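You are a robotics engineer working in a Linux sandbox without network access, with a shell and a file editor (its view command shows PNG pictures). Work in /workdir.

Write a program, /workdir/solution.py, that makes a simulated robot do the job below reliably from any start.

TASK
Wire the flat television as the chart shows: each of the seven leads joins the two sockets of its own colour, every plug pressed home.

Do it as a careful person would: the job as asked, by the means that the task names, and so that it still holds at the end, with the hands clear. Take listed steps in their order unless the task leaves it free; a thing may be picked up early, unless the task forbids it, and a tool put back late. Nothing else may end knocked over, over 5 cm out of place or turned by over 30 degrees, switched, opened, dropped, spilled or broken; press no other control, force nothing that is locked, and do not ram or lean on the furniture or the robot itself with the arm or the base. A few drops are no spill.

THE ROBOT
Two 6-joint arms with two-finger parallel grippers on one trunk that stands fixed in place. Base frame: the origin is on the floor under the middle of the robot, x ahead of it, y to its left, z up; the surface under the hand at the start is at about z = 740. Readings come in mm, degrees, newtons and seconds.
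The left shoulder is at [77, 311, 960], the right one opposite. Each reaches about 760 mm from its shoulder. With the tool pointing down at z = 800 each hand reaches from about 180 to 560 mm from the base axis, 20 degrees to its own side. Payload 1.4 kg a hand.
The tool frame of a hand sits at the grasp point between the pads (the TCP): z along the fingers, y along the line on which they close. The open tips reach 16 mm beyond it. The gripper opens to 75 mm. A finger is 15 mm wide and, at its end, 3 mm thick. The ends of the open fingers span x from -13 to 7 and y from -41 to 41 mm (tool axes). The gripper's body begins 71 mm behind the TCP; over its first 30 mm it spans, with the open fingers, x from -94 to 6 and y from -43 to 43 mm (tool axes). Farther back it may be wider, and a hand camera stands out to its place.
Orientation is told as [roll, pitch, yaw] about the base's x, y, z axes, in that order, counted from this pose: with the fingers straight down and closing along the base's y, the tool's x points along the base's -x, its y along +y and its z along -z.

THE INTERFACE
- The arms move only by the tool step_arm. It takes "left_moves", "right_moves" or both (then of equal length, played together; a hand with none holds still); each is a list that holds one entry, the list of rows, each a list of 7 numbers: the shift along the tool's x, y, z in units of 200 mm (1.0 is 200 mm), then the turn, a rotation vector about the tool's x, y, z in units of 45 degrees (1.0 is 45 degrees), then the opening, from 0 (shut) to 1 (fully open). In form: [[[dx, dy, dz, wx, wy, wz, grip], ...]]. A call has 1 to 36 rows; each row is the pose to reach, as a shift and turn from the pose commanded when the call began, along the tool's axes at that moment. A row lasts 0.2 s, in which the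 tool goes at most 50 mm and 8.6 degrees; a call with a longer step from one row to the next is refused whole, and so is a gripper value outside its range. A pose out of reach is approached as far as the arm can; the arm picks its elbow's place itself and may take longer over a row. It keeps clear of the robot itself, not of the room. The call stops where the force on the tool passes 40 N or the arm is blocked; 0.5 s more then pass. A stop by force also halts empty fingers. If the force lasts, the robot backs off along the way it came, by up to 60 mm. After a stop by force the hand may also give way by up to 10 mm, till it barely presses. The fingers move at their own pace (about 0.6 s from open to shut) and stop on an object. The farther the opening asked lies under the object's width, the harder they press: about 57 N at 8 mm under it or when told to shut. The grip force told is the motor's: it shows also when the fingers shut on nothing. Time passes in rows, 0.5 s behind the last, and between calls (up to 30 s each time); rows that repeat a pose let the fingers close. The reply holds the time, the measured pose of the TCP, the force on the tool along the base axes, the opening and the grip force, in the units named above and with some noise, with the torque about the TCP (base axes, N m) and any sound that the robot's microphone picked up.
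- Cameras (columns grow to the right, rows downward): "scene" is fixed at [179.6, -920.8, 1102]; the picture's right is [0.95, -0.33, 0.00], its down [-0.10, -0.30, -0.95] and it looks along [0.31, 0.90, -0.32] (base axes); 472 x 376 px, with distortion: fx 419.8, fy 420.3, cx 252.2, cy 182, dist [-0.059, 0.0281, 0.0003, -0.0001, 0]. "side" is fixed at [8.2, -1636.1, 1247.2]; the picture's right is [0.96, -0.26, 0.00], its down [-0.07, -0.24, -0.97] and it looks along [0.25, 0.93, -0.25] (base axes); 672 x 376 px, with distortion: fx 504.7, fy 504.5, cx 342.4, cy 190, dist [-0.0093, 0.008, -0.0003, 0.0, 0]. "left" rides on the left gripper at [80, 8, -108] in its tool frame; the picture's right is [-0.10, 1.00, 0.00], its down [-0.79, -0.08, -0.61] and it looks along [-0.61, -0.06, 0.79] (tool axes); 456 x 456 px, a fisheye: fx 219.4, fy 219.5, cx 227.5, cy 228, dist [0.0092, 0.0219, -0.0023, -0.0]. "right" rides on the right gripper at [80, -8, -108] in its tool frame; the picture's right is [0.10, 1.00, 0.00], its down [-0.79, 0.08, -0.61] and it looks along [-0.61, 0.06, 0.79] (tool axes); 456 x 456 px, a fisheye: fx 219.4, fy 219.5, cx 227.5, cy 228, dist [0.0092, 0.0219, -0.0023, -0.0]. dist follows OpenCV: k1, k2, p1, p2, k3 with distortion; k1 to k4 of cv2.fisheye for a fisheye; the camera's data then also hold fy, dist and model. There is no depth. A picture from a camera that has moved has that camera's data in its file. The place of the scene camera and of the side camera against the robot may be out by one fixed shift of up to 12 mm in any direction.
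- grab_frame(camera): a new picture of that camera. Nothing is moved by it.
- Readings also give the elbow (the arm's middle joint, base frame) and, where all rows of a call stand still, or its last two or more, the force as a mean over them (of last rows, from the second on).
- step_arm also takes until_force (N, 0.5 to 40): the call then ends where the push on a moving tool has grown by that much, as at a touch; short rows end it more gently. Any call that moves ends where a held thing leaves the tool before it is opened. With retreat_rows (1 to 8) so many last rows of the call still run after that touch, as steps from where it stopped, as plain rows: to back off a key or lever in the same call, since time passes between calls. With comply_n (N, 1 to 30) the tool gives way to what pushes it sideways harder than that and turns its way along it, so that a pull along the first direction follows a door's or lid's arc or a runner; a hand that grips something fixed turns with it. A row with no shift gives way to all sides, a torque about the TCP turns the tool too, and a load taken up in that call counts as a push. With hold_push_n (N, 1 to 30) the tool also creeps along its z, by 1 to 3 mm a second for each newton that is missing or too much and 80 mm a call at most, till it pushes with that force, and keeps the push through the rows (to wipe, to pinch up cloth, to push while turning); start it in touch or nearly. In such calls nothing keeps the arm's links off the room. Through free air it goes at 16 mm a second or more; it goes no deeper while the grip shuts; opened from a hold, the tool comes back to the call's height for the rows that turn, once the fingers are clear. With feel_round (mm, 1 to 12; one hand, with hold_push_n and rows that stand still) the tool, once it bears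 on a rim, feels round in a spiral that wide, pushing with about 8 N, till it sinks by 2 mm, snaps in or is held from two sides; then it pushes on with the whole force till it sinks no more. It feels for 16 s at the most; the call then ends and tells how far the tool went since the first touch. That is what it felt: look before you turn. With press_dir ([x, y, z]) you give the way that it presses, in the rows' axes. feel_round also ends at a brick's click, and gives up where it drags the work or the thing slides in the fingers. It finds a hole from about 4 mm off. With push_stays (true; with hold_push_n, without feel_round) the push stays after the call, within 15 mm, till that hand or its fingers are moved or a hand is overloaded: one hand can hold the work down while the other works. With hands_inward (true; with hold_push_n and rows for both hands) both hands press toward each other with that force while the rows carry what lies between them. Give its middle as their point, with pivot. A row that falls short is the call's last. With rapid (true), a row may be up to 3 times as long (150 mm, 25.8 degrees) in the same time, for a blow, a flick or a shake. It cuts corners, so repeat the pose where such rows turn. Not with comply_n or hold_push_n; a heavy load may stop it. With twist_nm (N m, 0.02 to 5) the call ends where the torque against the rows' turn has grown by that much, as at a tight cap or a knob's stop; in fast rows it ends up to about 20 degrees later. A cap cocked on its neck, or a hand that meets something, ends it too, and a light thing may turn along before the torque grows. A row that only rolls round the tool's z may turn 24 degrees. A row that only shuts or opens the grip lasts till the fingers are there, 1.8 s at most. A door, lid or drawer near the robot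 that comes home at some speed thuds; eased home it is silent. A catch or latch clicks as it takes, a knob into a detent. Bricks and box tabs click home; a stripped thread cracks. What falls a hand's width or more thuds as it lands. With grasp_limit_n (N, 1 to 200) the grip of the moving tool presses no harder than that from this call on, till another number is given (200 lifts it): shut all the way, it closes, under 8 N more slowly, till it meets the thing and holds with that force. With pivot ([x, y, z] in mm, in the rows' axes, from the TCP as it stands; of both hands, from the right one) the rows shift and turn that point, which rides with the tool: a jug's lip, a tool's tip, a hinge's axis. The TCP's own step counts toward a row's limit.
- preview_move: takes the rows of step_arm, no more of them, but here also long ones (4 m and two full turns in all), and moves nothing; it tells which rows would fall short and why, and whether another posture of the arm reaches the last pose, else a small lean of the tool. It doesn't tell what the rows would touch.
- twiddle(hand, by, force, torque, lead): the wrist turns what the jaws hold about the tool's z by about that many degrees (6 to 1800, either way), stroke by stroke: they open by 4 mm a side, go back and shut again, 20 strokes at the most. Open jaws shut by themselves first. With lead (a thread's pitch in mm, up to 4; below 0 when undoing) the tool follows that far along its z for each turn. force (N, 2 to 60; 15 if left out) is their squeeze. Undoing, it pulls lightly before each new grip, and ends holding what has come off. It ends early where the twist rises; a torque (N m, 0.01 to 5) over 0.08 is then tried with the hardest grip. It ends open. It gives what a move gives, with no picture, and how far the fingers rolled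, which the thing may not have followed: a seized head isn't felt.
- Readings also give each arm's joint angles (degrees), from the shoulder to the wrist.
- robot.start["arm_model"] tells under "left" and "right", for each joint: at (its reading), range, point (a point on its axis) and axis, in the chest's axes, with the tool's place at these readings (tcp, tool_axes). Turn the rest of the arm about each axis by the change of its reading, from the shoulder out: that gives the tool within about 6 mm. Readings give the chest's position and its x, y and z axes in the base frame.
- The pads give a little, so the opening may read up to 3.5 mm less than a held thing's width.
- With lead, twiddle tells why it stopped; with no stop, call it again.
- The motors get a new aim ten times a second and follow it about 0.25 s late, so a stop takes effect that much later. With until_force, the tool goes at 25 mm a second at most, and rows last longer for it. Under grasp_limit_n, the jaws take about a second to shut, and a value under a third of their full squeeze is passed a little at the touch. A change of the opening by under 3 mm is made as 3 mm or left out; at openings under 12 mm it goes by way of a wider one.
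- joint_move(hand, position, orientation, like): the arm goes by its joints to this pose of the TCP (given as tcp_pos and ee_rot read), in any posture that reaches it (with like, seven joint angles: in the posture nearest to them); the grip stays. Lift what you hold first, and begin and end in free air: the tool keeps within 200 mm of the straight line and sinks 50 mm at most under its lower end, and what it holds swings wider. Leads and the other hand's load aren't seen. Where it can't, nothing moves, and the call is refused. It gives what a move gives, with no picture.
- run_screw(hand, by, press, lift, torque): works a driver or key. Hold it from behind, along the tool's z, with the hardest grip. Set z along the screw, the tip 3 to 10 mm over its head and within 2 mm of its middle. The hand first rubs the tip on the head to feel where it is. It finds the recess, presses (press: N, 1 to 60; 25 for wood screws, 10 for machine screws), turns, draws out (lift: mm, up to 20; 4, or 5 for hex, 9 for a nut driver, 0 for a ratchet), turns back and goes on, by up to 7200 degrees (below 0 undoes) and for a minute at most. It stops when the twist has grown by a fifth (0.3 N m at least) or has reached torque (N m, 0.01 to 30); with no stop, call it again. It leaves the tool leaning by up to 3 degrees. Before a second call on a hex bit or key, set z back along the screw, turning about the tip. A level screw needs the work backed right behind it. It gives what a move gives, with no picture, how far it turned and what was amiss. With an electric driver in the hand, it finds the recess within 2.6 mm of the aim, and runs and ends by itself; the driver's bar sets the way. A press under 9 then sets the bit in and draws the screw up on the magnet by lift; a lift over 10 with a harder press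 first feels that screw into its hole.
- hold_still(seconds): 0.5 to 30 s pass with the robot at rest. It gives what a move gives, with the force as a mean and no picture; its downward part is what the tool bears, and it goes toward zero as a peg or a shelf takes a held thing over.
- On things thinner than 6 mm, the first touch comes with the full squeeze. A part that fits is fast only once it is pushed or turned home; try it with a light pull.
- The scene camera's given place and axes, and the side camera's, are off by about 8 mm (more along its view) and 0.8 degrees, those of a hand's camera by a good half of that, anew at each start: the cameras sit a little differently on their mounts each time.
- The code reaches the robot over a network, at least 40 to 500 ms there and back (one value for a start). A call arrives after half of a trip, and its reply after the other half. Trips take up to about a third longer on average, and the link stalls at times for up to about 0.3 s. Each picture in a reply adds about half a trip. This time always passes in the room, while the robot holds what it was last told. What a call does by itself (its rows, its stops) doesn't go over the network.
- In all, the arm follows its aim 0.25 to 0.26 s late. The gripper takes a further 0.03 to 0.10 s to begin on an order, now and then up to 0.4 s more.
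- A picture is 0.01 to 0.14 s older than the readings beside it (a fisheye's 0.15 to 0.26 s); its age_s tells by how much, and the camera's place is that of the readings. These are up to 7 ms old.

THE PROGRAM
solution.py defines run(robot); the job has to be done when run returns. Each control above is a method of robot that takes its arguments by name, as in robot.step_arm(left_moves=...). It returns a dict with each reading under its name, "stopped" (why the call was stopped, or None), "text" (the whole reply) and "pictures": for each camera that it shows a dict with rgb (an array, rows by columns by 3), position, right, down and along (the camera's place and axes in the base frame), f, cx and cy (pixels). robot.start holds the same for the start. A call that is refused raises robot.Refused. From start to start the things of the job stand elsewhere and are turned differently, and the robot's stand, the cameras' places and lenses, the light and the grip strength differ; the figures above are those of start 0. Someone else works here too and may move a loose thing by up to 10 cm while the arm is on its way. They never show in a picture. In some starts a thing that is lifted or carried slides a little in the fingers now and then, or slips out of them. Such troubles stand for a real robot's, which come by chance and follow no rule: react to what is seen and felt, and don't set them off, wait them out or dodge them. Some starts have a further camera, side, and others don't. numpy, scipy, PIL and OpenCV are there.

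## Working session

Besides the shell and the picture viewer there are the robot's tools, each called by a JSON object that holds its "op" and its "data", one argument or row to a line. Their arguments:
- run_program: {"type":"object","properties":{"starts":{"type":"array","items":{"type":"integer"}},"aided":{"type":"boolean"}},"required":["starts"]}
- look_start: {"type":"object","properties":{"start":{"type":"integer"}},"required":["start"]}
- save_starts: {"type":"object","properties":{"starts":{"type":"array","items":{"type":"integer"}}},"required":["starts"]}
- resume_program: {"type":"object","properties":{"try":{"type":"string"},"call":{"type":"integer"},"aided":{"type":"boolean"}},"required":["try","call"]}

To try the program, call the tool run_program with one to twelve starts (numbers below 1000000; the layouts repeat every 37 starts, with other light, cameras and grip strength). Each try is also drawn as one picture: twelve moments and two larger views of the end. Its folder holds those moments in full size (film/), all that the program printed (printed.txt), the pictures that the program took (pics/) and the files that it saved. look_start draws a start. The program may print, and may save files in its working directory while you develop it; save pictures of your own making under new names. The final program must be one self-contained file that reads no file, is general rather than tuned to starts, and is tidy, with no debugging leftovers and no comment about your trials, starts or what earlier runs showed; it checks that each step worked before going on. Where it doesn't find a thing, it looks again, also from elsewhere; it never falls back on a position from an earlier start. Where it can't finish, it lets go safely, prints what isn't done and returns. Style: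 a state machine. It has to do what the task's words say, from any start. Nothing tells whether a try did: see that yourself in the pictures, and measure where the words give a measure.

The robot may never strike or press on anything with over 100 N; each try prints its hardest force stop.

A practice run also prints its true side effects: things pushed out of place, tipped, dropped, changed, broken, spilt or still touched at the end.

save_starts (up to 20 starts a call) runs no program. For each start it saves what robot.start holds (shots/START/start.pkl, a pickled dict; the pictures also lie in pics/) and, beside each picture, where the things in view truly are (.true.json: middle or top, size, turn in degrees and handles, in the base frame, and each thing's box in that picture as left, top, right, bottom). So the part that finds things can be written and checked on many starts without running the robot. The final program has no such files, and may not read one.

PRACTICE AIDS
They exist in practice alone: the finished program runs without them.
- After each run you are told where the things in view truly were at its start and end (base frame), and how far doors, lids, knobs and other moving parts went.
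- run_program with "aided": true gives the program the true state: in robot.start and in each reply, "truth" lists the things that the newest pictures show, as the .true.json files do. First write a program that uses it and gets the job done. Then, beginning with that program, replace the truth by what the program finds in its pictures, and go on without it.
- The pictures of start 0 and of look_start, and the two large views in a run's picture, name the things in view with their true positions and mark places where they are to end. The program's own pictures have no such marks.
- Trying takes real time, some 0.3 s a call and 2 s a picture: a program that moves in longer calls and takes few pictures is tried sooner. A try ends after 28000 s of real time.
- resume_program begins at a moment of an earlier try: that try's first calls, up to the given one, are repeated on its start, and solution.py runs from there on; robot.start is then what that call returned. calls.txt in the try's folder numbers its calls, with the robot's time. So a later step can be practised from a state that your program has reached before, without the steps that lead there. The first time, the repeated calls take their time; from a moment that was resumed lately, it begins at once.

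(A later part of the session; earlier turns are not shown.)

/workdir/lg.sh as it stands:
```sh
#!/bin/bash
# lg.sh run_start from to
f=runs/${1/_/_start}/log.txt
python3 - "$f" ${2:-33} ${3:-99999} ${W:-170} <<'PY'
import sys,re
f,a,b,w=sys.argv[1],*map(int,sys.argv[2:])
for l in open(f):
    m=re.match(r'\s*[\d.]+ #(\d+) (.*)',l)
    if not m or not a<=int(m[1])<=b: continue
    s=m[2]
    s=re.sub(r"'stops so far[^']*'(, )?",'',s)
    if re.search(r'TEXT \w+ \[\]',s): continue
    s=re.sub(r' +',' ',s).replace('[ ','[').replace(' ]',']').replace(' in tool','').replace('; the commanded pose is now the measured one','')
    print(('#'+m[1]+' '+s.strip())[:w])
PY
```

```bash
cd /workdir && cat src/f_job.py
```

```text
# ---------------------------------------------------------------- the job

EMPTY_GAP, CABLE_GAP = 0.25, 4.0
TOUCH_HEIGHT = 1.6
# The views of the television from which an arm is calibrated: yaw, pitch, distance, and how far aside it looks.
SURVEY_VIEWS = ((0, 5, 360, 0), (-45, 20, 270, 0), (15, 0, 250, 70), (-90, 25, 230, -50), (-85, 45, 190, 0))
# Small turns of a grip that may bring it within the joints' limits.
NUDGES = np.array([*product((0, -2, 2, -4, 4), repeat=3)])
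MOST_SETBACKS, SETBACKS_PER_TURN = 24, 8

# Each go at a socket: how far behind and beside the slot's middle the tip lands, and how far the plug leans.
NARROW_LANDINGS = ((5, 2.6, LEAN), (5, 3, LEAN), (1.5, 2.6, LEAN + 3),
                   (8.5, 2.2, LEAN + 3), (5, 3.5, LEAN + 5), (-2, 2.6, LEAN))
WIDE_LANDINGS = ((5.5, 4, LEAN + 2), (5.5, 4, LEAN + 2), (2, 4, LEAN + 5),
                 (9, 4, LEAN - 2), (6, 4, LEAN + 9), (-1, 4, LEAN))
# Each push on a plug that has entered: the force, and the leans and spins through which the plug is rocked.
PUSHES = ((22, [(0, 0, 0)]), (24, [(0, 0, 5), (0, 0, -5), (0, 0, 0)]), (28, [(-4, 0, 0), (4, 3, 0), (0, -3, 0)]),
          (32, [(0, 0, 8), (0, 0, -8), (0, 0, 0)]), (37, [(0, 0, 0)]))


class Job(Cell):
    """The state machine: each state is a method that does one step, checks it, and returns the next state."""

    def __init__(self, robot):
        super().__init__(robot)
        self.order, self.lies, self.decoys, self.fallen, self.kinked = [], {}, [], set(), set()
        self.hand = self.wanted = self.berth = self.seen_tv = self.failed = None
        self.setbacks, self.grudges, self.in_a_row = Counter(), Counter(), 0
        self.depth = dict.fromkeys(HANDS, 0.0)

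    def run(self):
        state = self.survey
        while state:
            try:
                state, done = state(), state
                if done not in (self.decide, self.recover):
                    self.in_a_row = 0
            except (Setback, self.arms.robot.Refused) as setback:
                print(f"{self.colour or 'start'}, {state.__name__}: {setback}")
                self.setbacks[self.colour] += 1
                self.failed, self.in_a_row = state, self.in_a_row + 1
                state = self.recover if self.setbacks[self.colour] < MOST_SETBACKS + 6 else self.give_up
        missing = [colour for colour in SOCKETS if not self.wired(colour)]
        print(f"Not wired: {', '.join(missing)}." if missing else "All seven leads are wired.")

    def wired(self, colour):
        return {(colour, 0), (colour, 1)} <= self.room.seated

    # ---- looking round and deciding

    def survey(self):
        """Calibrate cameras and arms on the television, find the leads, and settle their order."""
        arms, room = self.arms, self.room
        for hand in HANDS:
            arms.jump(hand, PARK[hand])
        for hand in HANDS:
            arms.grip(hand, FULL_OPEN)
            for x in (330, 420, 500):
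                if arms.calibrate(hand):
                    break
                self.look_at(hand, (x, 480 * SIDE[hand], TABLE_Z), 330)
        sightings = []
        for hand in HANDS:
            side = SIDE[hand]
            for yaw, pitch, distance, aside in SURVEY_VIEWS:
                known = any(seen[0] == hand for seen in sightings)
                view = self.look_at(hand, put(room.tv, [(0, aside * side, 0)])[0], distance, yaw * side, pitch)
                tv, found = find_tv(view, room.tv, 15 if known else 80)
                if found > 0.6:
                    sightings.append((hand, arms.joints(hand) - arms.offset[hand], inv(view.tool) @ tv))
                    offsets, room.tv = fit_offsets(sightings, tv)
                    arms.correct(offsets)
        if min(sum(seen[0] == hand for seen in sightings) for hand in HANDS) < 3:
            raise Setback("the television was not seen well enough")
        scores = dict.fromkeys(SOCKETS, 0.45)
        for x in (290, 500):
            middle = place(room.tv)[1]
            self.travel({hand: self.viewpoint(hand, (x, middle + 340 * SIDE[hand], TABLE_Z), 360) for hand in HANDS})
            for view in [arms.look(hand) for hand in HANDS]:
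                for colour in (colour for colour in SOCKETS if scores[colour] < 0.9):
                    path, score = find_lead(view, colour, room.on_table)
                    if score > scores[colour]:
                        scores[colour], self.lies[colour] = score, path.mean(0)
        self.order = plan_order(room)
        return self.decide

    def nearer(self, point):
        return "left" if point[1] > place(self.room.tv)[1] else "right"

    def decide(self):
        """Choose the lead, the way to wire it and the next step, from what is seated and what is held."""
        if not self.holds:
            waiting = self.waiting()
            if self.arms.heard["pop"] or not waiting:
                self.colour = None
                return self.inspect
            colour = min(waiting, key=lambda colour: self.setbacks[colour] // SETBACKS_PER_TURN)
            self.colour, self.in_a_row = colour, self.in_a_row * (colour == self.colour)
        ways = self.ways()
        if not self.holds:
            self.berth = ways[0][1]
            return self.unplug if self.anchors() else self.fetch
        cost, self.berth, take = self.best_way(self.holds, ways)
        if cost > ways[0][0] + 5:
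            return self.lay_down
        if not take:
            return self.seat
        self.hand, self.wanted, hanging = take
        return self.take_hanging if hanging else self.take_over

    def waiting(self):
        return [colour for colour in self.order if not self.wired(colour) and self.setbacks[colour] < MOST_SETBACKS]

    def ways(self):
        """The ways to wire the lead at hand, from the cheapest on; berths at which something went wrong cost more."""
        return sorted(((cost + self.grudges[first.name] + self.grudges[second.name], first, second)
                       for cost, first, second in wirings(self.room, self.colour)), key=lambda way: way[0])[:40]

    def best_way(self, holds, ways):
        """From these holds on: the least cost, the berth that is next to serve, and the take that comes before that."""
        choices = []
        for cost, *berths in ways:
            berths = [berth for berth in berths if berth.key not in self.room.seated]
            goals = tuple((berth.hand, berth.hold) for berth in berths)
            effort, take = route(tuple(map(holds.get, HANDS)), goals, self.colour in self.kinked)
            choices.append((cost + effort, berths[0], take))
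        return min(choices, key=lambda choice: choice[0])

    # ---- fetching a lead

    def locate(self):
        """Find the lead at hand; returns a view of it, its courses from each plug on, and the ground under it."""
        room, colour, fallen, best = self.room, self.colour, self.colour in self.fallen, (0.0,)
        beside = [flat_ground(np.array([x, place(room.tv)[1] + side * y, 0]))
                  for y in (300, 480) for x in (290, 500) for side in (1, -1)]
        spots = [*beside, *put(room.tv, [(0, 90, 0), (0, -90, 0)])]
        if colour in self.lies:
            spots = sorted([self.lies[colour] - 30 * X, *spots], key=lambda spot: norm(spot - self.lies[colour]))
        if not fallen:
            spots.sort(key=lambda spot: room.off_tv(spot) < -20)
        alike = [place(room.socket(name, index))
                 for name, index in product(SOCKETS, (0, 1)) if HUES.get(name) == HUES.get(colour)]

        def anywhere(points):
            free = norm(points[..., None, :] - alike).min(-1) > 17
            return free & (room.on_table(points) | (room.off_tv(points) < 40))

        for count, spot in enumerate(spots):
            hand, places = self.nearer(spot), [(room.on_table, flat_ground)]
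            if room.off_tv(spot) < (60 if fallen else -20):
                places.append((anywhere, room.ground))
            self.arms.opening[hand] = FULL_OPEN
            view = self.look_at(hand, room.ground(spot), 320)
            for allowed, ground in places:
                path, score = find_lead(view, colour, allowed, ground, True, self.decoys)
                if score > best[0]:
                    best = score, view, [path, path[::-1]], ground
            if fallen and best[0] < 0.5:
                # A lead that has curled up can only be followed for a stretch.
                path, score = find_lead(view, colour, room.on_table, flat_ground, False, self.decoys)
                if score / 2 > best[0]:
                    best = score / 2, view, [path], flat_ground
            if best[0] > max(0.74 - 0.04 * count, 0.5):
                break
        if best[0] < (0.25 if fallen else 0.35):
            self.decoys.clear()
            raise Setback("the lead was not found")
        self.lies[colour] = best[2][0].mean(0)
        return best[1:]

    def fetch(self):
        """Pick the lead up by one of its plugs."""
        arms, ways = self.arms, self.ways()

        @cache
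        def effort(hand, hold):
            return self.best_way({hand: hold}, ways)[0] - ways[0][0] + 0.1 * self.in_a_row * RANDOM.normal()

        view, courses, ground = self.locate()
        picks = [(*self.plan_pick(hand, view, lying_plug(path), False, effort), hand, path)
                 for path in courses for hand in HANDS]
        cost, tool, _, hand, course = min(picks, key=lambda pick: pick[0])
        if cost > 8:
            self.decoys += [path[0] for path in courses]
            raise Setback("the lead lies out of reach")
        arms.opening[hand] = PICK_GAP
        self.travel({hand: shift(0, 0, 40) @ tool @ shift(0, 0, -35), OTHER[hand]: PARK[OTHER[hand]]})
        arms.glide(hand, tool @ shift(0, 0, -45))
        view = arms.look(hand)
        path, score = find_lead(view, self.colour, lambda points: norm(points - course[0]) < 28, ground, False)
        plug, fit = (None, 0) if path is None else find_lying_plug(view, self.colour, path)
        if score < 0.4 and fit < 0.5:
            self.decoys.append(course[0])
            raise Setback("the lead is no longer there")
        plug = plug if fit > 0.4 else lying_plug(path)
        height = lying_plug(path)[2, 3] + 9 * ramp(abs(plug[2, 2]), 0.2, 1)
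        plug = at_height(view, plug, height)

        def see(plug, _):
            view = arms.look(hand)
            seen = self.spot(view, plug, (5, 5, 4, 2, 2, 4))
            return None if seen is None else at_height(view, seen, height)

        _, tool, self.wanted = self.plan_pick(hand, view, plug, abs(plug[2, 0]) > 1.13 * abs(plug[2, 1]), effort)
        self.take(hand, plug, tool, see)
        arms.glide(hand, shift(0, 0, 30) @ arms.tool(hand), step=12)
        self.decoys = []
        over = place(tool) + (course[-1] - course[0]) * [0.55, 0.55, 0] + 285 * Z

        def rate(x):
            lifted = shift(over + x[:, :3]) @ attitude(heading(-tool[:3, 0]), x[:, 3])
            return self.room.strain(Posture.at(hand, lifted, 13)) + np.square(x / [200, 200, 60, 150]).sum(-1), lifted

        self.travel({hand: best_of(rate, [np.zeros(4)], np.array([50, 50, 15, 20.0]), 100)[1]}, load=False)
        self.check_grasp(hand)
        return self.decide

    # ---- taking a plug

    def spot(self, view, plug, *spreads, plane=None):
        """The plug's pose in a picture, or None; it is sought more widely till it fits well.

        One picture hardly shows how its axis tilts toward the camera; that is settled by the plane in which a picture
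        from another side showed the axis.
        """
        best, score = None, 0.4
        for spread in spreads:
            if score < 0.62:
                best, score = max((best, score), find_plug(view, self.colour, plug, spread), key=lambda fit: fit[1])
        if best is None:
            return None
        axis, line = best[:3, 2], np.cross(axis_plane(view, best), 0 * Z if plane is None else plane)
        if norm(line) > 0.4:
            tilt = turn(np.cross(axis, unit(line) * np.sign(line @ axis)), np.degrees(1))
            return frame((tilt @ best)[:3, :3], place(best))
        return best

    def take(self, hand, plug, goal, see, hanging=False):
        """Steer the open fingers to the wanted grip, and shut them; see(plug, back) looks for the plug on the way."""
        arms, wanted, target, unseen = self.arms, self.wanted, place(plug), 0
        for back in (26, 12, 0, 0, 0, 0):
            better = self.plan_grip(hand, wanted, plug)[1] if hanging and back else goal
            if norm(untwist(inv(goal) @ better)[3:]) < 30:
                goal = better
            if back or norm(place(plug) - target) < 9:
                target = place(plug)
            elif hanging:
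                # The gripper's body has met the cable; laid flatter, it stands back from it.
                goal = goal @ turn(Y, -3)
            goals = frame((turn(NUDGES) @ goal)[:, :3, :3], target) @ shift(-place(wanted.plug))
            goal = goals[np.argmin(lack(inverse(hand, goals)[1], 4) + np.square(NUDGES / 15).sum(-1))]
            if inverse(hand, goal)[1] < 2:
                raise Setback("the plug is out of reach")
            arms.close_in(hand, goal @ shift(0, 0, -back), arms.run_up(hand, goal, goal @ shift(0, 0, -16)))
            seen = see(plug, back)
            plug, unseen = (plug, unseen + 1) if seen is None else (seen, unseen)
            miss = norm(place(inv(arms.tool(hand)) @ plug - wanted.plug) / [2, 3, 2.5])
            if not back and miss < 1.2:
                break
        if miss > 3.5 or unseen > 2 and hanging:
            raise Setback("the fingers do not get round the plug")
        hold = Hold(inv(arms.tool(hand)) @ plug)
        arms.grip(hand, 0)
        if not (self.holds or wanted.fills(arms.gap(hand))):
            wanted = Hold.usual(not wanted.wide, round(wanted.tilt))
        if not wanted.fills(arms.gap(hand)):
            self.let_go(hand, TAKE_GAP if hanging else PICK_GAP)
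            raise Setback("the plug is not well between the fingers")
        self.holds[hand] = hold.squared(wanted.wide)

    def measure_grasp(self, hand, view, doubt):
        """Find how the plug sits in the fingers; returns whether it was made out.

        Its distance from the camera and its tilt show poorly, so they only change as far as they are in doubt.
        """
        hold, tilt = self.holds[hand], doubt ** 2 / 3
        spread = (doubt, 0.5, 2, 0.7, tilt, 0.7) if hold.wide else (0.5, doubt, 2, tilt, 0.7, 0.7)
        prior = view.tool @ hold.squared(hold.wide).plug
        plug, found = find_plug(view, self.colour, prior, spread)
        if doubt < 1 and (found < 0.3 or norm(place(plug) - place(prior)) > 2):
            return self.measure_grasp(hand, view, 3.0)
        seen, gap = Hold(inv(view.tool) @ plug, hold.unfit), self.arms.gap(hand)
        if found < 0.25 or hold.fills(gap) and not seen.fills(gap):
            return False
        self.holds[hand] = seen
        return True
< truncated lines 287-375 >
...ck + 1,) * 3 + (2, 2, 3))
            views = arms.look(hand), arms.look(giver)
            held = views[1].tool @ self.holds[giver].plug
            skew, fit = find_hands(views, place(plug - held), slack)
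            return shift(skew) @ held if fit > 0.9 else None

        plug = see(held, 55)
        self.take(hand, held if plug is None else plug, grip, see)
        self.let_go(giver, PICK_GAP)
        self.check_grasp(hand)
        return self.check_take()

    def check_take(self):
        if self.hand not in self.holds or not self.holds[self.hand].suits(self.wanted):
            raise Setback("the plug sits badly in the fingers")
        return self.decide

    # ---- seating a plug

    def track(self, hand):
        """Take a picture close to the television, and find the television in it anew."""
        view = self.arms.look(hand)
        tv, found = view.fit(TV_SHARP.outline, self.seen_tv, self.seen_tv, [10, 10, 10, 3, 3, 3], (6, 4, 3, 2, 2, 1.5))
        if found < 0.5:
            tv, found = max((tv, found), track_tv(view, self.room.tv, 5, 1.2), key=lambda fit: fit[1])
        if found < 0.42:
            moved, score = find_tv(view, self.room.tv, 80)
            x, y, *_, yaw = untwist(inv(self.room.tv) @ moved)
            if score > 0.6 and np.hypot(x, y) + 3 * abs(yaw) > 12:
                self.room.tv = self.room.tv @ shift(x, y, 0) @ turn(Z, yaw)
                raise Setback("the television has been moved")
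        if found < 0.35:
            raise Setback("the sockets cannot be made out")
        self.seen_tv = tv
        return view

    def sight(self):
        """Look at the held plug and its socket; returns the tip's place at the mouth, and the line of sight to it."""
        berth, hand = self.berth, self.berth.hand
        view = self.track(hand)
        if not (self.measure_grasp(hand, view, 0.05) and self.holds[hand].suits(berth.hold, 3)):
            raise Setback("the plug has shifted in the fingers")
        tip = put(view.tool @ self.holds[hand].plug, [PLUG_TIP * Z])[0]
        self.seen_tv = shift(self.depth[hand] * unit(tip - view.eye)) @ self.seen_tv
        tip, eye = put(inv(berth.mouth(self.seen_tv)), [tip, view.eye])
        return tip, unit(tip - eye)

    def tool_for(self, tip, lean=0, *turns):
        """The tool's pose for a pose of the plug; one held too flat keeps a lean, so the camera clears the board."""
        hold = self.holds[self.berth.hand]
        lean = max(lean, min(hold.tilt - FLAT_TILT - 4, 6))
        return self.berth.plug(self.seen_tv, np.array(tip, float), lean, *turns) @ inv(hold.plug)

    def bear(self, *stages):
        """Press the tip through stages, each (place at the mouth, leans, force, rows); returns whether it snapped."""
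        mouth = self.berth.mouth(self.seen_tv)
        pushes = [(self.tool_for(tip, *leans), put(mouth, [tip])[0], mouth[:3, :3] @ force, rows)
                  for tip, leans, force, rows in stages]
        self.arms.push(self.berth.hand, *pushes)
        return self.arms.heard["snap"] > 0

    def land(self, aim, leans):
        """Set the leaning plug's tip down on a point of the socket's mouth; returns whether it got there."""
        hand, tool = self.berth.hand, self.tool_for(aim, *leans)
        away = self.arms.run_up(hand, tool, shift(0, 0, 10) @ tool)
        for count, height in enumerate((9, 7, 7, 7, 7)):
            self.arms.close_in(hand, self.tool_for(aim + height * Z, *leans), away)
            miss = norm((self.sight()[0] - aim - height * Z) / [3, 2.2, 3])
            if miss < 1 or count > 0 and miss > 8 - 1.3 * count:
                break
        if miss < 2.5:
            self.arms.close_in(hand, self.tool_for(aim, *leans), away)
        return miss < 2.5

    def feel(self, aim, leans):
        """Touch the mouth, which tells how far from the camera the tip truly is; returns whether it has landed well."""
        hand = self.berth.hand
        self.bear((aim, leans, (1, np.sign(leans[1]), -6), 2))
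        tip, way = self.sight()
        error = np.clip((tip[2] - TOUCH_HEIGHT) / way[2], -7, 7)
        self.depth[hand] = np.clip(self.depth[hand] + 0.8 * error, -9, 9)
        if abs(error) < 2.5:
            return True
        self.arms.glide(hand, self.tool_for(aim + 16 * Z, *leans), step=10)
        self.sight()
        return self.land(aim, leans)

    def enter(self, aim, leans):
        """Slide the tongue's low corner into a corner of the slot and stand the plug up; returns whether it is in.

        A tongue that the slot has not caught slides on, so that the hand ends far aside, or stays up on the rim.
        """
        across, along = self.berth.cornering(np.sign(leans[1]))
        halfway, upright = aim * (Y if self.berth.hold.wide else X), np.multiply(along, (0.6, 0.5, 1.3))
        if self.bear((aim, leans, (1, np.sign(leans[1]), -6), 2), (halfway, leans, across, 5),
                     (-1.5 * Z, leans, along, 5), (-1.5 * Z, leans, along, 1), (-3 * Z, (), upright, 7)):
            return True
        hand, mouth = self.berth.hand, self.berth.mouth(self.seen_tv)
        tip = put(inv(mouth) @ self.arms.tool(hand) @ self.holds[hand].plug, [PLUG_TIP * Z])[0]
        caught = norm(tip[:2] / [10, 7]) < 1 and tip[2] < 0
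        self.seen_tv = shift(mouth[:3, :2] @ tip[:2] * 0.7 * caught) @ self.seen_tv
        return caught

    def press(self):
        """Push the entered plug ever harder, rocking it, till it snaps, then fully home; returns whether it did."""
        home, thrust = (SEAT_HEIGHT - PLUG_TIP) * Z, self.berth.thrust(self.seen_tv)[1]
        for force, rocking in PUSHES:
            if self.arms.heard["snap"] or self.bear(*((home, leans, force * thrust, 4) for leans in rocking)):
                break
        last = [(home, (), min(force + 5, 30) * thrust, 3)] * 2 if self.arms.heard["snap"] else []
        return self.bear(*last, (home, (), 4 * thrust, 3), (home, (), thrust, 1))

    def seat(self):
        """Bring the held plug to its socket and press it home."""
        arms, berth, misses = self.arms, self.berth, 0
        hand, helper, sides = berth.hand, OTHER[berth.hand], berth.sides(self.room)
        self.seen_tv, arms.heard["snap"] = self.room.tv, 0
        self.travel({hand: self.tool_for(HOVER * Z, LEAN, sides[0]),
                     helper: self.plan_escort(berth, sides) if helper in self.holds else PARK[helper]})
        arms.glide(hand, self.tool_for(35 * Z, LEAN, sides[0]))
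        self.sight()
        for count, (back, aside, lean) in enumerate(WIDE_LANDINGS if berth.hold.wide else NARROW_LANDINGS):
            side = sides[-(count % 3 == 2)]
            go = np.array([-back, -aside * np.sign(side), 0.5]), (lean, side)
            landed = self.land(*go)
            if landed and (count % 3 != 1 or self.feel(*go)) and self.enter(*go) and self.press():
                return self.release
            tool = arms.tool(hand)
            arms.glide(hand, tool, shift(0, 0, 12) @ tool, shift(0, 0, 24) @ tool, step=10)
            if not landed:
                misses, sides = misses + 1, sides[::-1]
                self.slacken(sides, misses)
        raise Setback("the plug does not go in")

    def slacken(self, sides, misses):
        """Something holds the hand back: see whether the cable has wound round a finger, and let it hang slacker."""
        hand, helper = self.berth.hand, OTHER[self.berth.hand]
        self.arms.sag[hand] = SAG.copy()
        for holder, hold in self.holds.items():
            if hold.tilt > 0 and is_wound(self.arms.look(holder), self.colour):
                self.holds[holder] = hold.unfit_to("hang")
        if misses > 1:
            raise Setback("the hand is held back")
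        if helper in self.holds:
            self.travel({helper: self.plan_escort(self.berth, sides, slack=50)})

    def release(self):
        """Let go of the plug that has snapped home."""
        self.room.seated.add(self.berth.key)
        self.let_go(self.berth.hand, 26)
        self.rise(self.berth.hand)
        return self.decide

    def rise(self, hand):
        """Lift a hand out from among the cables; where one holds it back, go down again and try from a little aside."""
        arms = self.arms
        low = shift(0, 0, 15) @ arms.tool(hand)
        for aside in (0 * Z, *45 * level(heading(low[:3, 2]) + np.array([0, 90, -90, 180]))):
            foot = shift(aside) @ low
            top = shift(0, 0, 60) @ foot
            arms.glide(hand, foot, top)
            lag = norm(put(arms.tool(hand), [0 * Z, CAMERA]) - put(top, [0 * Z, CAMERA])).max()
            if lag < 28 or inverse(hand, top)[1] < 0:
                break
            arms.glide(hand, foot, low)

    # ---- setbacks and the end

    def unplug(self):
        """Pull the lead's seated plug out again, as the way to get hold of its loose end."""
        arms, berth = self.arms, self.berth
        hand, self.seen_tv = berth.hand, self.room.tv
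        arms.opening[hand] = 32
        tool = berth.seated(self.seen_tv) @ inv(berth.hold.plug)
        self.travel({hand: tool @ shift(0, 0, -55), OTHER[hand]: PARK[OTHER[hand]]})
        away = arms.run_up(hand, tool, tool @ shift(0, 0, -16))
        for back in (28, 10, 0):
            self.track(hand)
            tool = berth.seated(self.seen_tv) @ inv(berth.hold.plug) @ shift(-1, 0, 2)
            arms.close_in(hand, tool @ shift(0, 0, -back), away)
        arms.grip(hand, 0)
        tool = arms.tool(hand)
        for force in (18, 23, 28, 33, 38, 38) if berth.hold.fills(arms.gap(hand)) else ():
            arms.push(hand, (tool, place(tool @ berth.hold.plug), force * Z, 5))
            if arms.heard.pop("pop", 0):
                self.room.seated.discard(berth.key)
                self.holds[hand] = berth.hold
                arms.glide(hand, shift(0, 0, 110) @ tool)
                self.measure_grasp(hand, arms.look(hand), 3.0)
                return self.decide
        arms.glide(hand, tool)
        self.let_go(hand, 32)
        raise Setback("the plug does not come out")

    def lay_down(self):
        """Let go of the lead; unless one end is seated, put it on the table, on the side of the hand that holds it."""
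        hand = max(self.holds, key=self.arms.gap)
        if OTHER[hand] in self.holds:
            self.lower(OTHER[hand])
        if self.anchors():
            self.let_go(hand, 26)
            return self.decide
        x, y, _ = place(self.room.tv)
        end, way = np.array([max(x - 50, 300), y + 285 * SIDE[hand], TABLE_Z]), level(35 * SIDE[hand])
        outs = np.array([220, 220, 140, 65, 0])
        outs = outs if self.holds[hand].tilt > 0 else 220 - outs
        course = [shift(end + out * way + up * Z) @ attitude(heading(way), 0.18 * out)
                  for out, up in zip(outs, (270, 210, 140, 70, 25))]
        self.travel({hand: course[0], OTHER[hand]: PARK[OTHER[hand]]})
        self.arms.glide(hand, *course[1:])
        self.let_go(hand, 26)
        self.lies[self.colour] = end + 80 * way
        self.fallen.add(self.colour)
        return self.decide

    def recover(self):
        """Take stock of what is still held and step back; the longer a step fails, the further back it starts again."""
        arms, failed = self.arms, self.failed
        if not self.order:
            return self.survey if self.in_a_row < 4 else self.finish
        together = len(self.holds) == 2 and norm(place(arms.tool("left") - arms.tool("right"))) < 50
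        if failed == self.take_over and together:
            self.let_go(min(HANDS, key=lambda hand: (arms.gap(hand) > CABLE_GAP, hand != self.hand)), PASS_GAP)
        for hand in HANDS:
            tool = arms.tool(hand)
            if hand in self.holds and arms.gap(hand) < EMPTY_GAP:
                del self.holds[hand]
                self.lies[self.colour] = self.room.ground(place(tool))
                self.fallen.add(self.colour)
            if failed == self.seat and arms.heard["snap"] and hand == self.berth.hand:
                return self.release
            if hand not in self.holds and arms.opening[hand] < 20:
                arms.grip(hand, 26)
            if self.room.clearance(place(tool)) < 45:
                self.rise(hand)
            elif hand == self.hand and hand not in self.holds and failed in (self.take_hanging, self.take_over):
                arms.glide(hand, tool @ shift(0, 0, -45))
        self.learn(failed)
        stuck = self.in_a_row >= (6 if self.anchors() else 4) or self.setbacks[self.colour] >= MOST_SETBACKS
        if any(stuck or arms.gap(hand) < CABLE_GAP for hand in self.holds):
            return self.lay_down
        return self.decide

    def learn(self, failed):
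        """Note what a failed step tells about the berth, the lead and the holds, so that another way is taken."""
        if failed in (self.take_hanging, self.take_over, self.seat, self.unplug):
            self.grudges[self.berth.name] += 0.25
        if failed == self.take_hanging:
            self.kinked.add(self.colour)
        again = self.in_a_row >= 2
        for hand, hold in self.holds.items():
            if failed == self.seat and (again or "hang" in hold.unfit):
                self.holds[hand] = hold.unfit_to("seat" if hand == self.berth.hand else "hang")
            if failed == self.take_over and again and hand != self.hand and not self.anchors():
                self.holds[hand] = hold.unfit_to("pass")

    def inspect(self):
        """Look over the seated plugs, at the end and after the sound of one that came out."""
        self.arms.heard["pop"], doubtful, sought = 0, set(self.room.seated), set()
        for side, yaw, pitch in product((1, -1), (0, -60), (10, 35)):
            hand = next((hand for hand in HANDS[::side] if hand not in self.holds), None)
            keys = {key for key in doubtful if side * SOCKETS[key[0]][key[1]][1] > -50}
            if not (hand and keys):
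                continue
            self.arms.opening[hand], self.seen_tv = FULL_OPEN, self.room.tv
            with suppress(Setback):
                middle = np.mean([place(self.room.socket(*key)) for key in keys], 0)
                self.look_at(hand, middle, 240, yaw * SIDE[hand], pitch)
                view = self.track(hand)
                sought |= keys
                doubtful = {(colour, index) for colour, index in doubtful
                            if not is_plugged(view, colour, self.seen_tv @ shift(*SOCKETS[colour][index], 0))}
        self.room.seated -= doubtful & sought
        return self.decide if self.holds or self.waiting() else self.finish

    def give_up(self):
        """Even putting the lead down keeps failing: open the hands where they are, and stand clear."""
        for hand in HANDS:
            with suppress(Setback, self.arms.robot.Refused):
                self.let_go(hand, 26)
        with suppress(Setback, self.arms.robot.Refused):
            self.finish()
        return None

    def finish(self):
        self.travel(PARK)
        return None
```

```bash
cd /workdir && sed -n 285,378p src/f_job.py
```

```text
        self.holds[hand] = seen
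        return True

    def check_grasp(self, hand):
        """See whether a plug that was carried is still in the fingers, and how it sits now."""
        if self.arms.gap(hand) < CABLE_GAP:
            raise Setback("the plug has slipped out of the fingers")
        self.measure_grasp(hand, self.arms.look(hand), 0.7)

    def let_go(self, hand, opening):
        """Open a hand and draw it back."""
        self.holds.pop(hand, None)
        if self.arms.opening[hand] != opening:
            self.arms.grip(hand, opening)
        tool = self.arms.tool(hand)
        self.arms.glide(hand, tool @ shift(0, 0, -20), tool @ shift(0, 0, -45), step=15)

    def lower(self, hand, tool=None):
        """Let one hand's end of the lead down till it hangs from the other hand, which goes to this pose."""
        if tool is None:
            tool = self.plan_offer(OTHER[hand], Hold.usual(False, EASY_TILT))[1]
        self.travel({OTHER[hand]: tool, hand: self.plan_lowering(hand, tool)})
        self.let_go(hand, TAKE_GAP)
        self.setbacks[self.colour] += 0.5

    def take_hanging(self):
        """A hand takes the plug that hangs from the other hand, which turns it till it can be gripped."""
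        arms, hand, wanted, seen = self.arms, self.hand, self.wanted, None
        wide = (18, 18, 18, 14, 14, 60), (30, 30, 30, 25, 25, 60), (32, 32, 30, 50, 50, 60)
        close = (8, 8, 6, 8, 8, 25), (16, 16, 14, 18, 18, 60)

        def see(plane, plug, back):
            return self.spot(arms.look(hand), plug, (6, 6, 5, 3, 3, 12 + back / 2), (12, 12, 9, 9, 9, 30), plane=plane)

        for limit in np.arange(0.8, 1.7, 0.1):
            cost, tool, plug, grip = self.plan_offer(OTHER[hand], wanted, seen)
            if cost > 5:
                break
            if hand in self.holds:
                self.lower(hand, tool)
            arms.opening[hand] = TAKE_GAP
            self.travel({OTHER[hand]: tool, hand: self.plan_glance(hand, tool, plug, grip, aside=False)})
            arms.call("hold_still", seconds=1.5)
            view = arms.look(hand)
            seen = self.spot(view, plug, *wide)
            if seen is None:
                self.travel({hand: self.plan_glance(hand, tool, plug, grip)})
                view = arms.look(hand)
                seen = self.spot(view, plug, *wide)
            if seen is None:
                raise Setback("the hanging plug is not to be seen")
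            cost, grip = self.plan_grip(hand, wanted, seen)
            if cost > limit + 0.2:
                continue
            stations = [grip @ shift(0, 0, -45)]
            if abs(axis_plane(view, seen) @ grip[:3, 1]) > 0.75:
                stations.insert(0, self.plan_glance(hand, tool, seen, grip))
            for station in stations:
                plane = axis_plane(view, seen)
                self.travel({hand: station})
                view = arms.look(hand)
                better = self.spot(view, seen, *close, plane=plane)
                seen = seen if better is None else better
            cost, grip = self.plan_grip(hand, wanted, seen)
            if cost < limit and norm(untwist(inv(arms.tool(hand)) @ grip)[3:]) < 35:
                self.take(hand, seen, grip, partial(see, plane), hanging=True)
                if not self.measure_grasp(hand, arms.look(hand), 1.0):
                    self.let_go(hand, TAKE_GAP)
                return self.check_take()
        raise Setback("the hands cannot meet at the hanging plug")

    def take_over(self):
        """A hand takes the plug out of the other hand's fingers."""
        arms, hand, giver = self.arms, self.hand, OTHER[self.hand]
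        if hand in self.holds:
            self.lower(hand)
        cost, tool, grip = self.plan_pass(giver, self.wanted)
        if cost > 5:
            raise Setback("the hands cannot meet at the held plug")
        arms.opening[hand] = PASS_GAP
        self.travel({giver: tool, hand: grip @ shift(0, 0, -55)})
        self.check_grasp(giver)
        held = arms.tool(giver) @ self.holds[giver].plug
        grips = held @ turn(Z, [0, 180]) @ inv(self.wanted.plug)
        grip = grips[np.abs(grips - grip).sum((1, 2)).argmin()]

        def see(plug, back):
            """Hands on the same two faces see the plug; crosswise, a finger hides it, and they look at each other."""
            slack = 3 + back / 20
            if self.wanted.wide == self.holds[giver].wide:
                return self.spot(arms.look(hand), plug, (slack + 1,) * 3 + (2, 2, 3))
            views = arms.look(hand), arms.look(giver)
            held = views[1].tool @ self.holds[giver].plug
            skew, fit = find_hands(views, place(plug - held), slack)
```

```bash
cd /workdir && cat l2.sh; X="plug [lr]\|tip " ./l2.sh 036_45 775 870 | cut -c1-220 | head -150
```

```text
#!/bin/bash
W=${W:-130} ./lg.sh $1 $2 $3 | grep -v "opt \|gripcost\|push ${X:+\|$X}" | sed 's/ err.*$//'
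#775 TAKE_HANGING red left 52 ('left', ('red', 0), -90, False) {'right': (-91, 12, 'w')}
#775 offer 0.59 [387. -10. 1080.] [64. 39. 127.]
#789 grip left 0 gap 12.3 z [333.1 28.5 901.]
#790 SEAT red left ('left', ('red', 0), -90, False) {'right': (-91, 12, 'w'), 'left': (54, 2, 'n')}
#799 ENTER [-5. 2.6 0.5] (14.0, -12.0) [1.8 -1.3 -3.3] True
#801 TEXT step_arm ['heard: snap', 'stopped in row 10 (left hand): the force on the tool passed its limit at 40 N (the readings ar
#804 TEXT step_arm ['stopped in row 10 (left hand): the arm was blocked']
#806 PRESS True
#806 RELEASE red left ('left', ('red', 0), -90, False) {'right': (-91, 12, 'w'), 'left': (54, 2, 'n')}
#807 grip left 26 gap 22.2 z [533.3 49.6 801.2]
#812 TEXT step_arm ['heard: pop']
#813 rise lag [21.1 18.4]
#813 TAKE_OVER red left 52 ('left', ('red', 1), 0, False) {'right': (-91, 12, 'w')}
#813 pass 0.23 [555. 88. 950.] [75. 76. 107.] [-70. 91. 68.]
#823 grip left 0 gap 15.2 z [537.6 100.6 960.4]
#824 grip right 26.0 gap 26.0 z [555.7 83.1 957.2]
#826 SEAT red left ('left', ('red', 1), 0, False) {'left': (43, 2, 'w')}
#835 ENTER [-5.5 -4. 0.5] (16.0, 12.0) [15.4 32. -7.1] False
#841 FEEL {'left': np.float64(1.525680397600871), 'right': 0.0}
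#842 ENTER [-5.5 -4. 0.5] (16.0, 12.0) [6.9 17.8 -13.6] False
#847 ENTER [-2. 4. 0.5] (19.0, -12.0) [0.6 -1.7 -4.5] True
#848 TEXT step_arm ['stopped in row 6 (left hand): the arm was blocked']
#851 TEXT step_arm ['stopped in row 18 (left hand): the arm was blocked']
#854 TEXT step_arm ['stopped in row 18 (left hand): the arm was blocked']
#857 TEXT step_arm ['heard: snap', 'stopped in row 13 (left hand): the arm was blocked']
#860 PRESS True
#860 RELEASE red left ('left', ('red', 1), 0, False) {'left': (43, 3, 'w')}
#861 grip left 26 gap 26.0 z [529.7 163.2 799.1]
#863 rise lag [12.6 10.5]
#863 INSPECT None left ('left', ('red', 1), 0, False) {}
#869 FETCH brown left ('left', ('brown', 0), -90, False) {}
```

```bash
cd /workdir && X="zzzz" ./l2.sh 036_45 800 815 | cut -c1-220 | head -40; grep -n "def is_plugged" -A32 src/b_see.py; cat dev/lv.py | head -60
```

```text
#801 TEXT step_arm ['heard: snap', 'stopped in row 10 (left hand): the force on the tool passed its limit at 40 N (the readings ar
#804 TEXT step_arm ['stopped in row 10 (left hand): the arm was blocked']
#806 PRESS True
#806 RELEASE red left ('left', ('red', 0), -90, False) {'right': (-91, 12, 'w'), 'left': (54, 2, 'n')}
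#807 grip left 26 gap 22.2 z [533.3 49.6 801.2]
#812 TEXT step_arm ['heard: pop']
#813 rise lag [21.1 18.4]
#813 TAKE_OVER red left 52 ('left', ('red', 1), 0, False) {'right': (-91, 12, 'w')}
#813 pass 0.23 [555. 88. 950.] [75. 76. 107.] [-70. 91. 68.]
#815 plug r 0.81 [17.5 0. 9.5] -91 -1 d [1.2 0. 0.7 0.2 0.2 -1.]
534:def is_plugged(view, colour, socket):
535-    """Whether a picture shows a plug home in this socket, where it covers the dark slot."""
536-    seated = socket @ shift(SEAT_HEIGHT * Z) @ DOWN
537-    lines = np.array([[(x, y, 0) for y in (-3.5, 0, 3.5)] for x in (0, -6.5, 6.5)])
538-    uv = view.project(put(socket, lines[:, None] + np.array([*product((-1.5, 0, 1.5), (-1.5, 0, 1.5), [0])])[:, None]))
539-    slot, *rims = sample(view.rgb, uv).max(-1).mean(-1)
540-    covered = view.sees(uv).all() and (slot > 0.62 * np.minimum(*rims)).all()
541-    return covered and find_plug(view, colour, seated, (1, 1, 1, 2, 2, 2))[1] > 0.3
542-
543-
544-def is_wound(view, colour):
545-    """Whether a cable of this colour runs across the side of a finger that faces the hand's camera."""
546-    z = np.arange(-10, -57, -1.0)
547-    y = view.gap / 2 + np.outer((0.3, 0.5, 0.7), np.interp(-z, -FINGER[4:, 2], FINGER[4:, 1]))
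548-    lines = np.stack(np.broadcast_arrays(6, [y, -y], z), -1)
549-    return sample(view.cues, view.project(put(view.tool, lines)), CUES.index(colour)).max(-1).min(-1).max() > 0.6
550-
551-
552-def fit_offsets(sightings, tv):
553-    """Each arm's joint offsets and the television's pose, from (hand, joints, television in the tool's frame)."""
554-    def residuals(x):
555-        errors = [untwist(inv(tv_guess(*x[:3]) @ inv(seen)) @ forward(hand, q + x[3:].reshape(2, 6)[HANDS.index(hand)]))
556-                  for hand, q, seen in sightings]
557-        return np.r_[(errors / np.repeat([1.5, 0.4], 3)).ravel(), x[3:] / np.tile([2, 0.8, 0.8, 2.5, 2, 2], 2)]
558-
559-    x = least_squares(residuals, np.r_[place(tv)[:2], heading(tv[:3, 0]), np.zeros(12)], loss="soft_l1").x
560-    return dict(zip(HANDS, x[3:].reshape(2, 6))), tv_guess(*x[:3])
561-
562-
563-# ---------------------------------------------------------------- leads lying about
564-
565-LEAD_LENGTH = {"brown": 221, "orange": 242, "blue": 243, "white": 245, "green": 243, "red": 256, "yellow": 256}
566-TRACE_STEP = 7.0
from u import *
def looks(run):
    d=glob.glob(f'/workdir/runs/{run}')[0]; L=pickle.load(open(d+'/L.pkl','rb'))
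    fs=sorted((f for f in glob.glob(d+'/pics/*.png') if '/000_' not in f),key=lambda f:int(os.path.basename(f).split('_')[0]))
    for r,f in zip(L,fs): r['file']=f
    return L
def mkview(r):
    p=dict(r['pic']); p['rgb']=cv2.imdecode(p['rgb'],1) if p['rgb'] is not None else cv2.imread(r['file'])[:,:,::-1]; return View(p,r['tool'],r['mount'],r['gap'],r['bal'])
def show(r,rad=45,sc=4,gain=150,draw=True):
    v=mkview(r); pts=[]; c=None; t=f"#{r['n']} {r['h'][0]} {r['state']}"
    for f in r['fits']:
        if f[0]=='plug':
            _,col,prior,spread,pose,fo=f; P=PLUGS[col].outline(v,pose)[0]; pts.append((v.project(put(pose,P)),(0,0,255) if not pts else (255,0,255))); c=v.project(put(pose,[(0,0,3)]))[0]; t+=f' {fo:.2f}'
        if f[0]=='tv':
            P=TV_SHARP.outline(v,f[1])[0]; pts.append((v.project(put(f[1],P)),(255,255,0)))
        if f[0]=='lead' and f[2] is not None and f[3]>.4: pts.append((v.project(f[2]),(0,0,255)))
    if c is None or rad>200: c=(228,228); sc=rad*sc/228; rad=228
    return label(crop(v,c,rad,sc,pts if draw else [],gain),t)
if __name__=='__main__':
    ims=[]; rad=float(os.environ.get('R',45)); sc=float(os.environ.get('S',340))/2/rad
    for a in sys.argv[1:]:
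        run,ns=a.split(':'); L=looks(run.replace('_','_start'))
        for n in ns.split(','):
            lo,hi=(n.split('-')*2)[:2]
            ims+=[show(r,rad,sc,draw=not os.environ.get('RAW')) for r in L if int(lo)<=r['n']<=int(hi)]
    sheet(ims,int(os.environ.get('N',4)))
```

```bash
cd /workdir && R=228 S=400 N=3 RAW=1 python dev/lv.py 036_45:796-830,863-869
```

```text
(no output)
```

View /workdir/v/a.png

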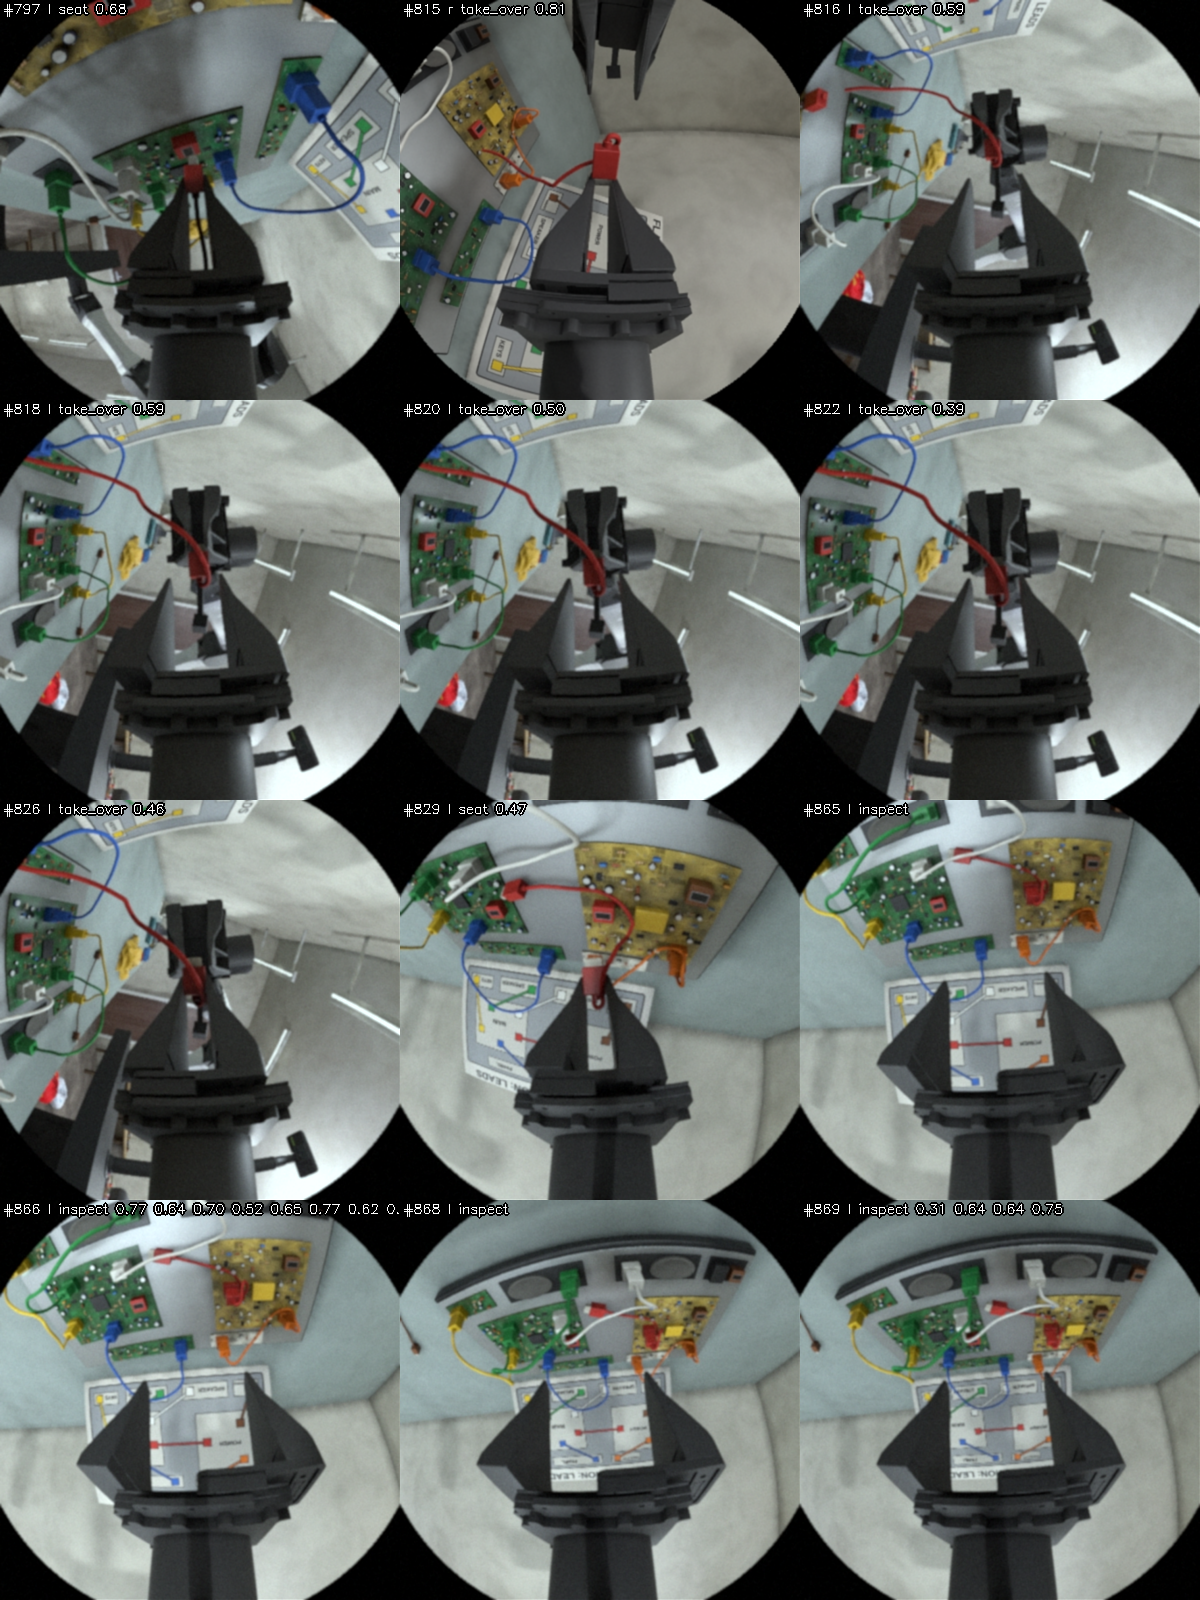

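```bash
cd /workdir && cat lg.sh; grep -n "^#\(79[0-9]\|80[0-9]\|81[0-3]\) " runs/036_start45/log.txt | cut -c1-260 | head -60; ls runs/036_start45; sed -n 800,816p runs/036_start45/calls.txt | cut -c1-200
```

```text
#!/bin/bash
# lg.sh run_start from to
f=runs/${1/_/_start}/log.txt
python3 - "$f" ${2:-33} ${3:-99999} ${W:-170} <<'PY'
import sys,re
f,a,b,w=sys.argv[1],*map(int,sys.argv[2:])
for l in open(f):
    m=re.match(r'\s*[\d.]+ #(\d+) (.*)',l)
    if not m or not a<=int(m[1])<=b: continue
    s=m[2]
    s=re.sub(r"'stops so far[^']*'(, )?",'',s)
    if re.search(r'TEXT \w+ \[\]',s): continue
    s=re.sub(r' +',' ',s).replace('[ ','[').replace(' ]',']').replace(' in tool','').replace('; the commanded pose is now the measured one','')
    print(('#'+m[1]+' '+s.strip())[:w])
PY
L.pkl
calls.txt
film
film.png
log.txt
pics
printed.txt
solution.py
800 1472.6 s step_arm
801 1475.0 s step_arm
802 1475.7 s joint_move
803 1476.5 s joint_move
804 1479.0 s step_arm
805 1479.8 s joint_move
806 1480.5 s joint_move
807 1482.5 s step_arm
808 1484.1 s step_arm
809 1485.7 s step_arm
810 1487.2 s step_arm
811 1489.0 s step_arm
812 1490.7 s step_arm
813 1492.7 s step_arm
814 1500.6 s step_arm
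815 1500.7 s grab_frame
816 1500.9 s grab_frame
```

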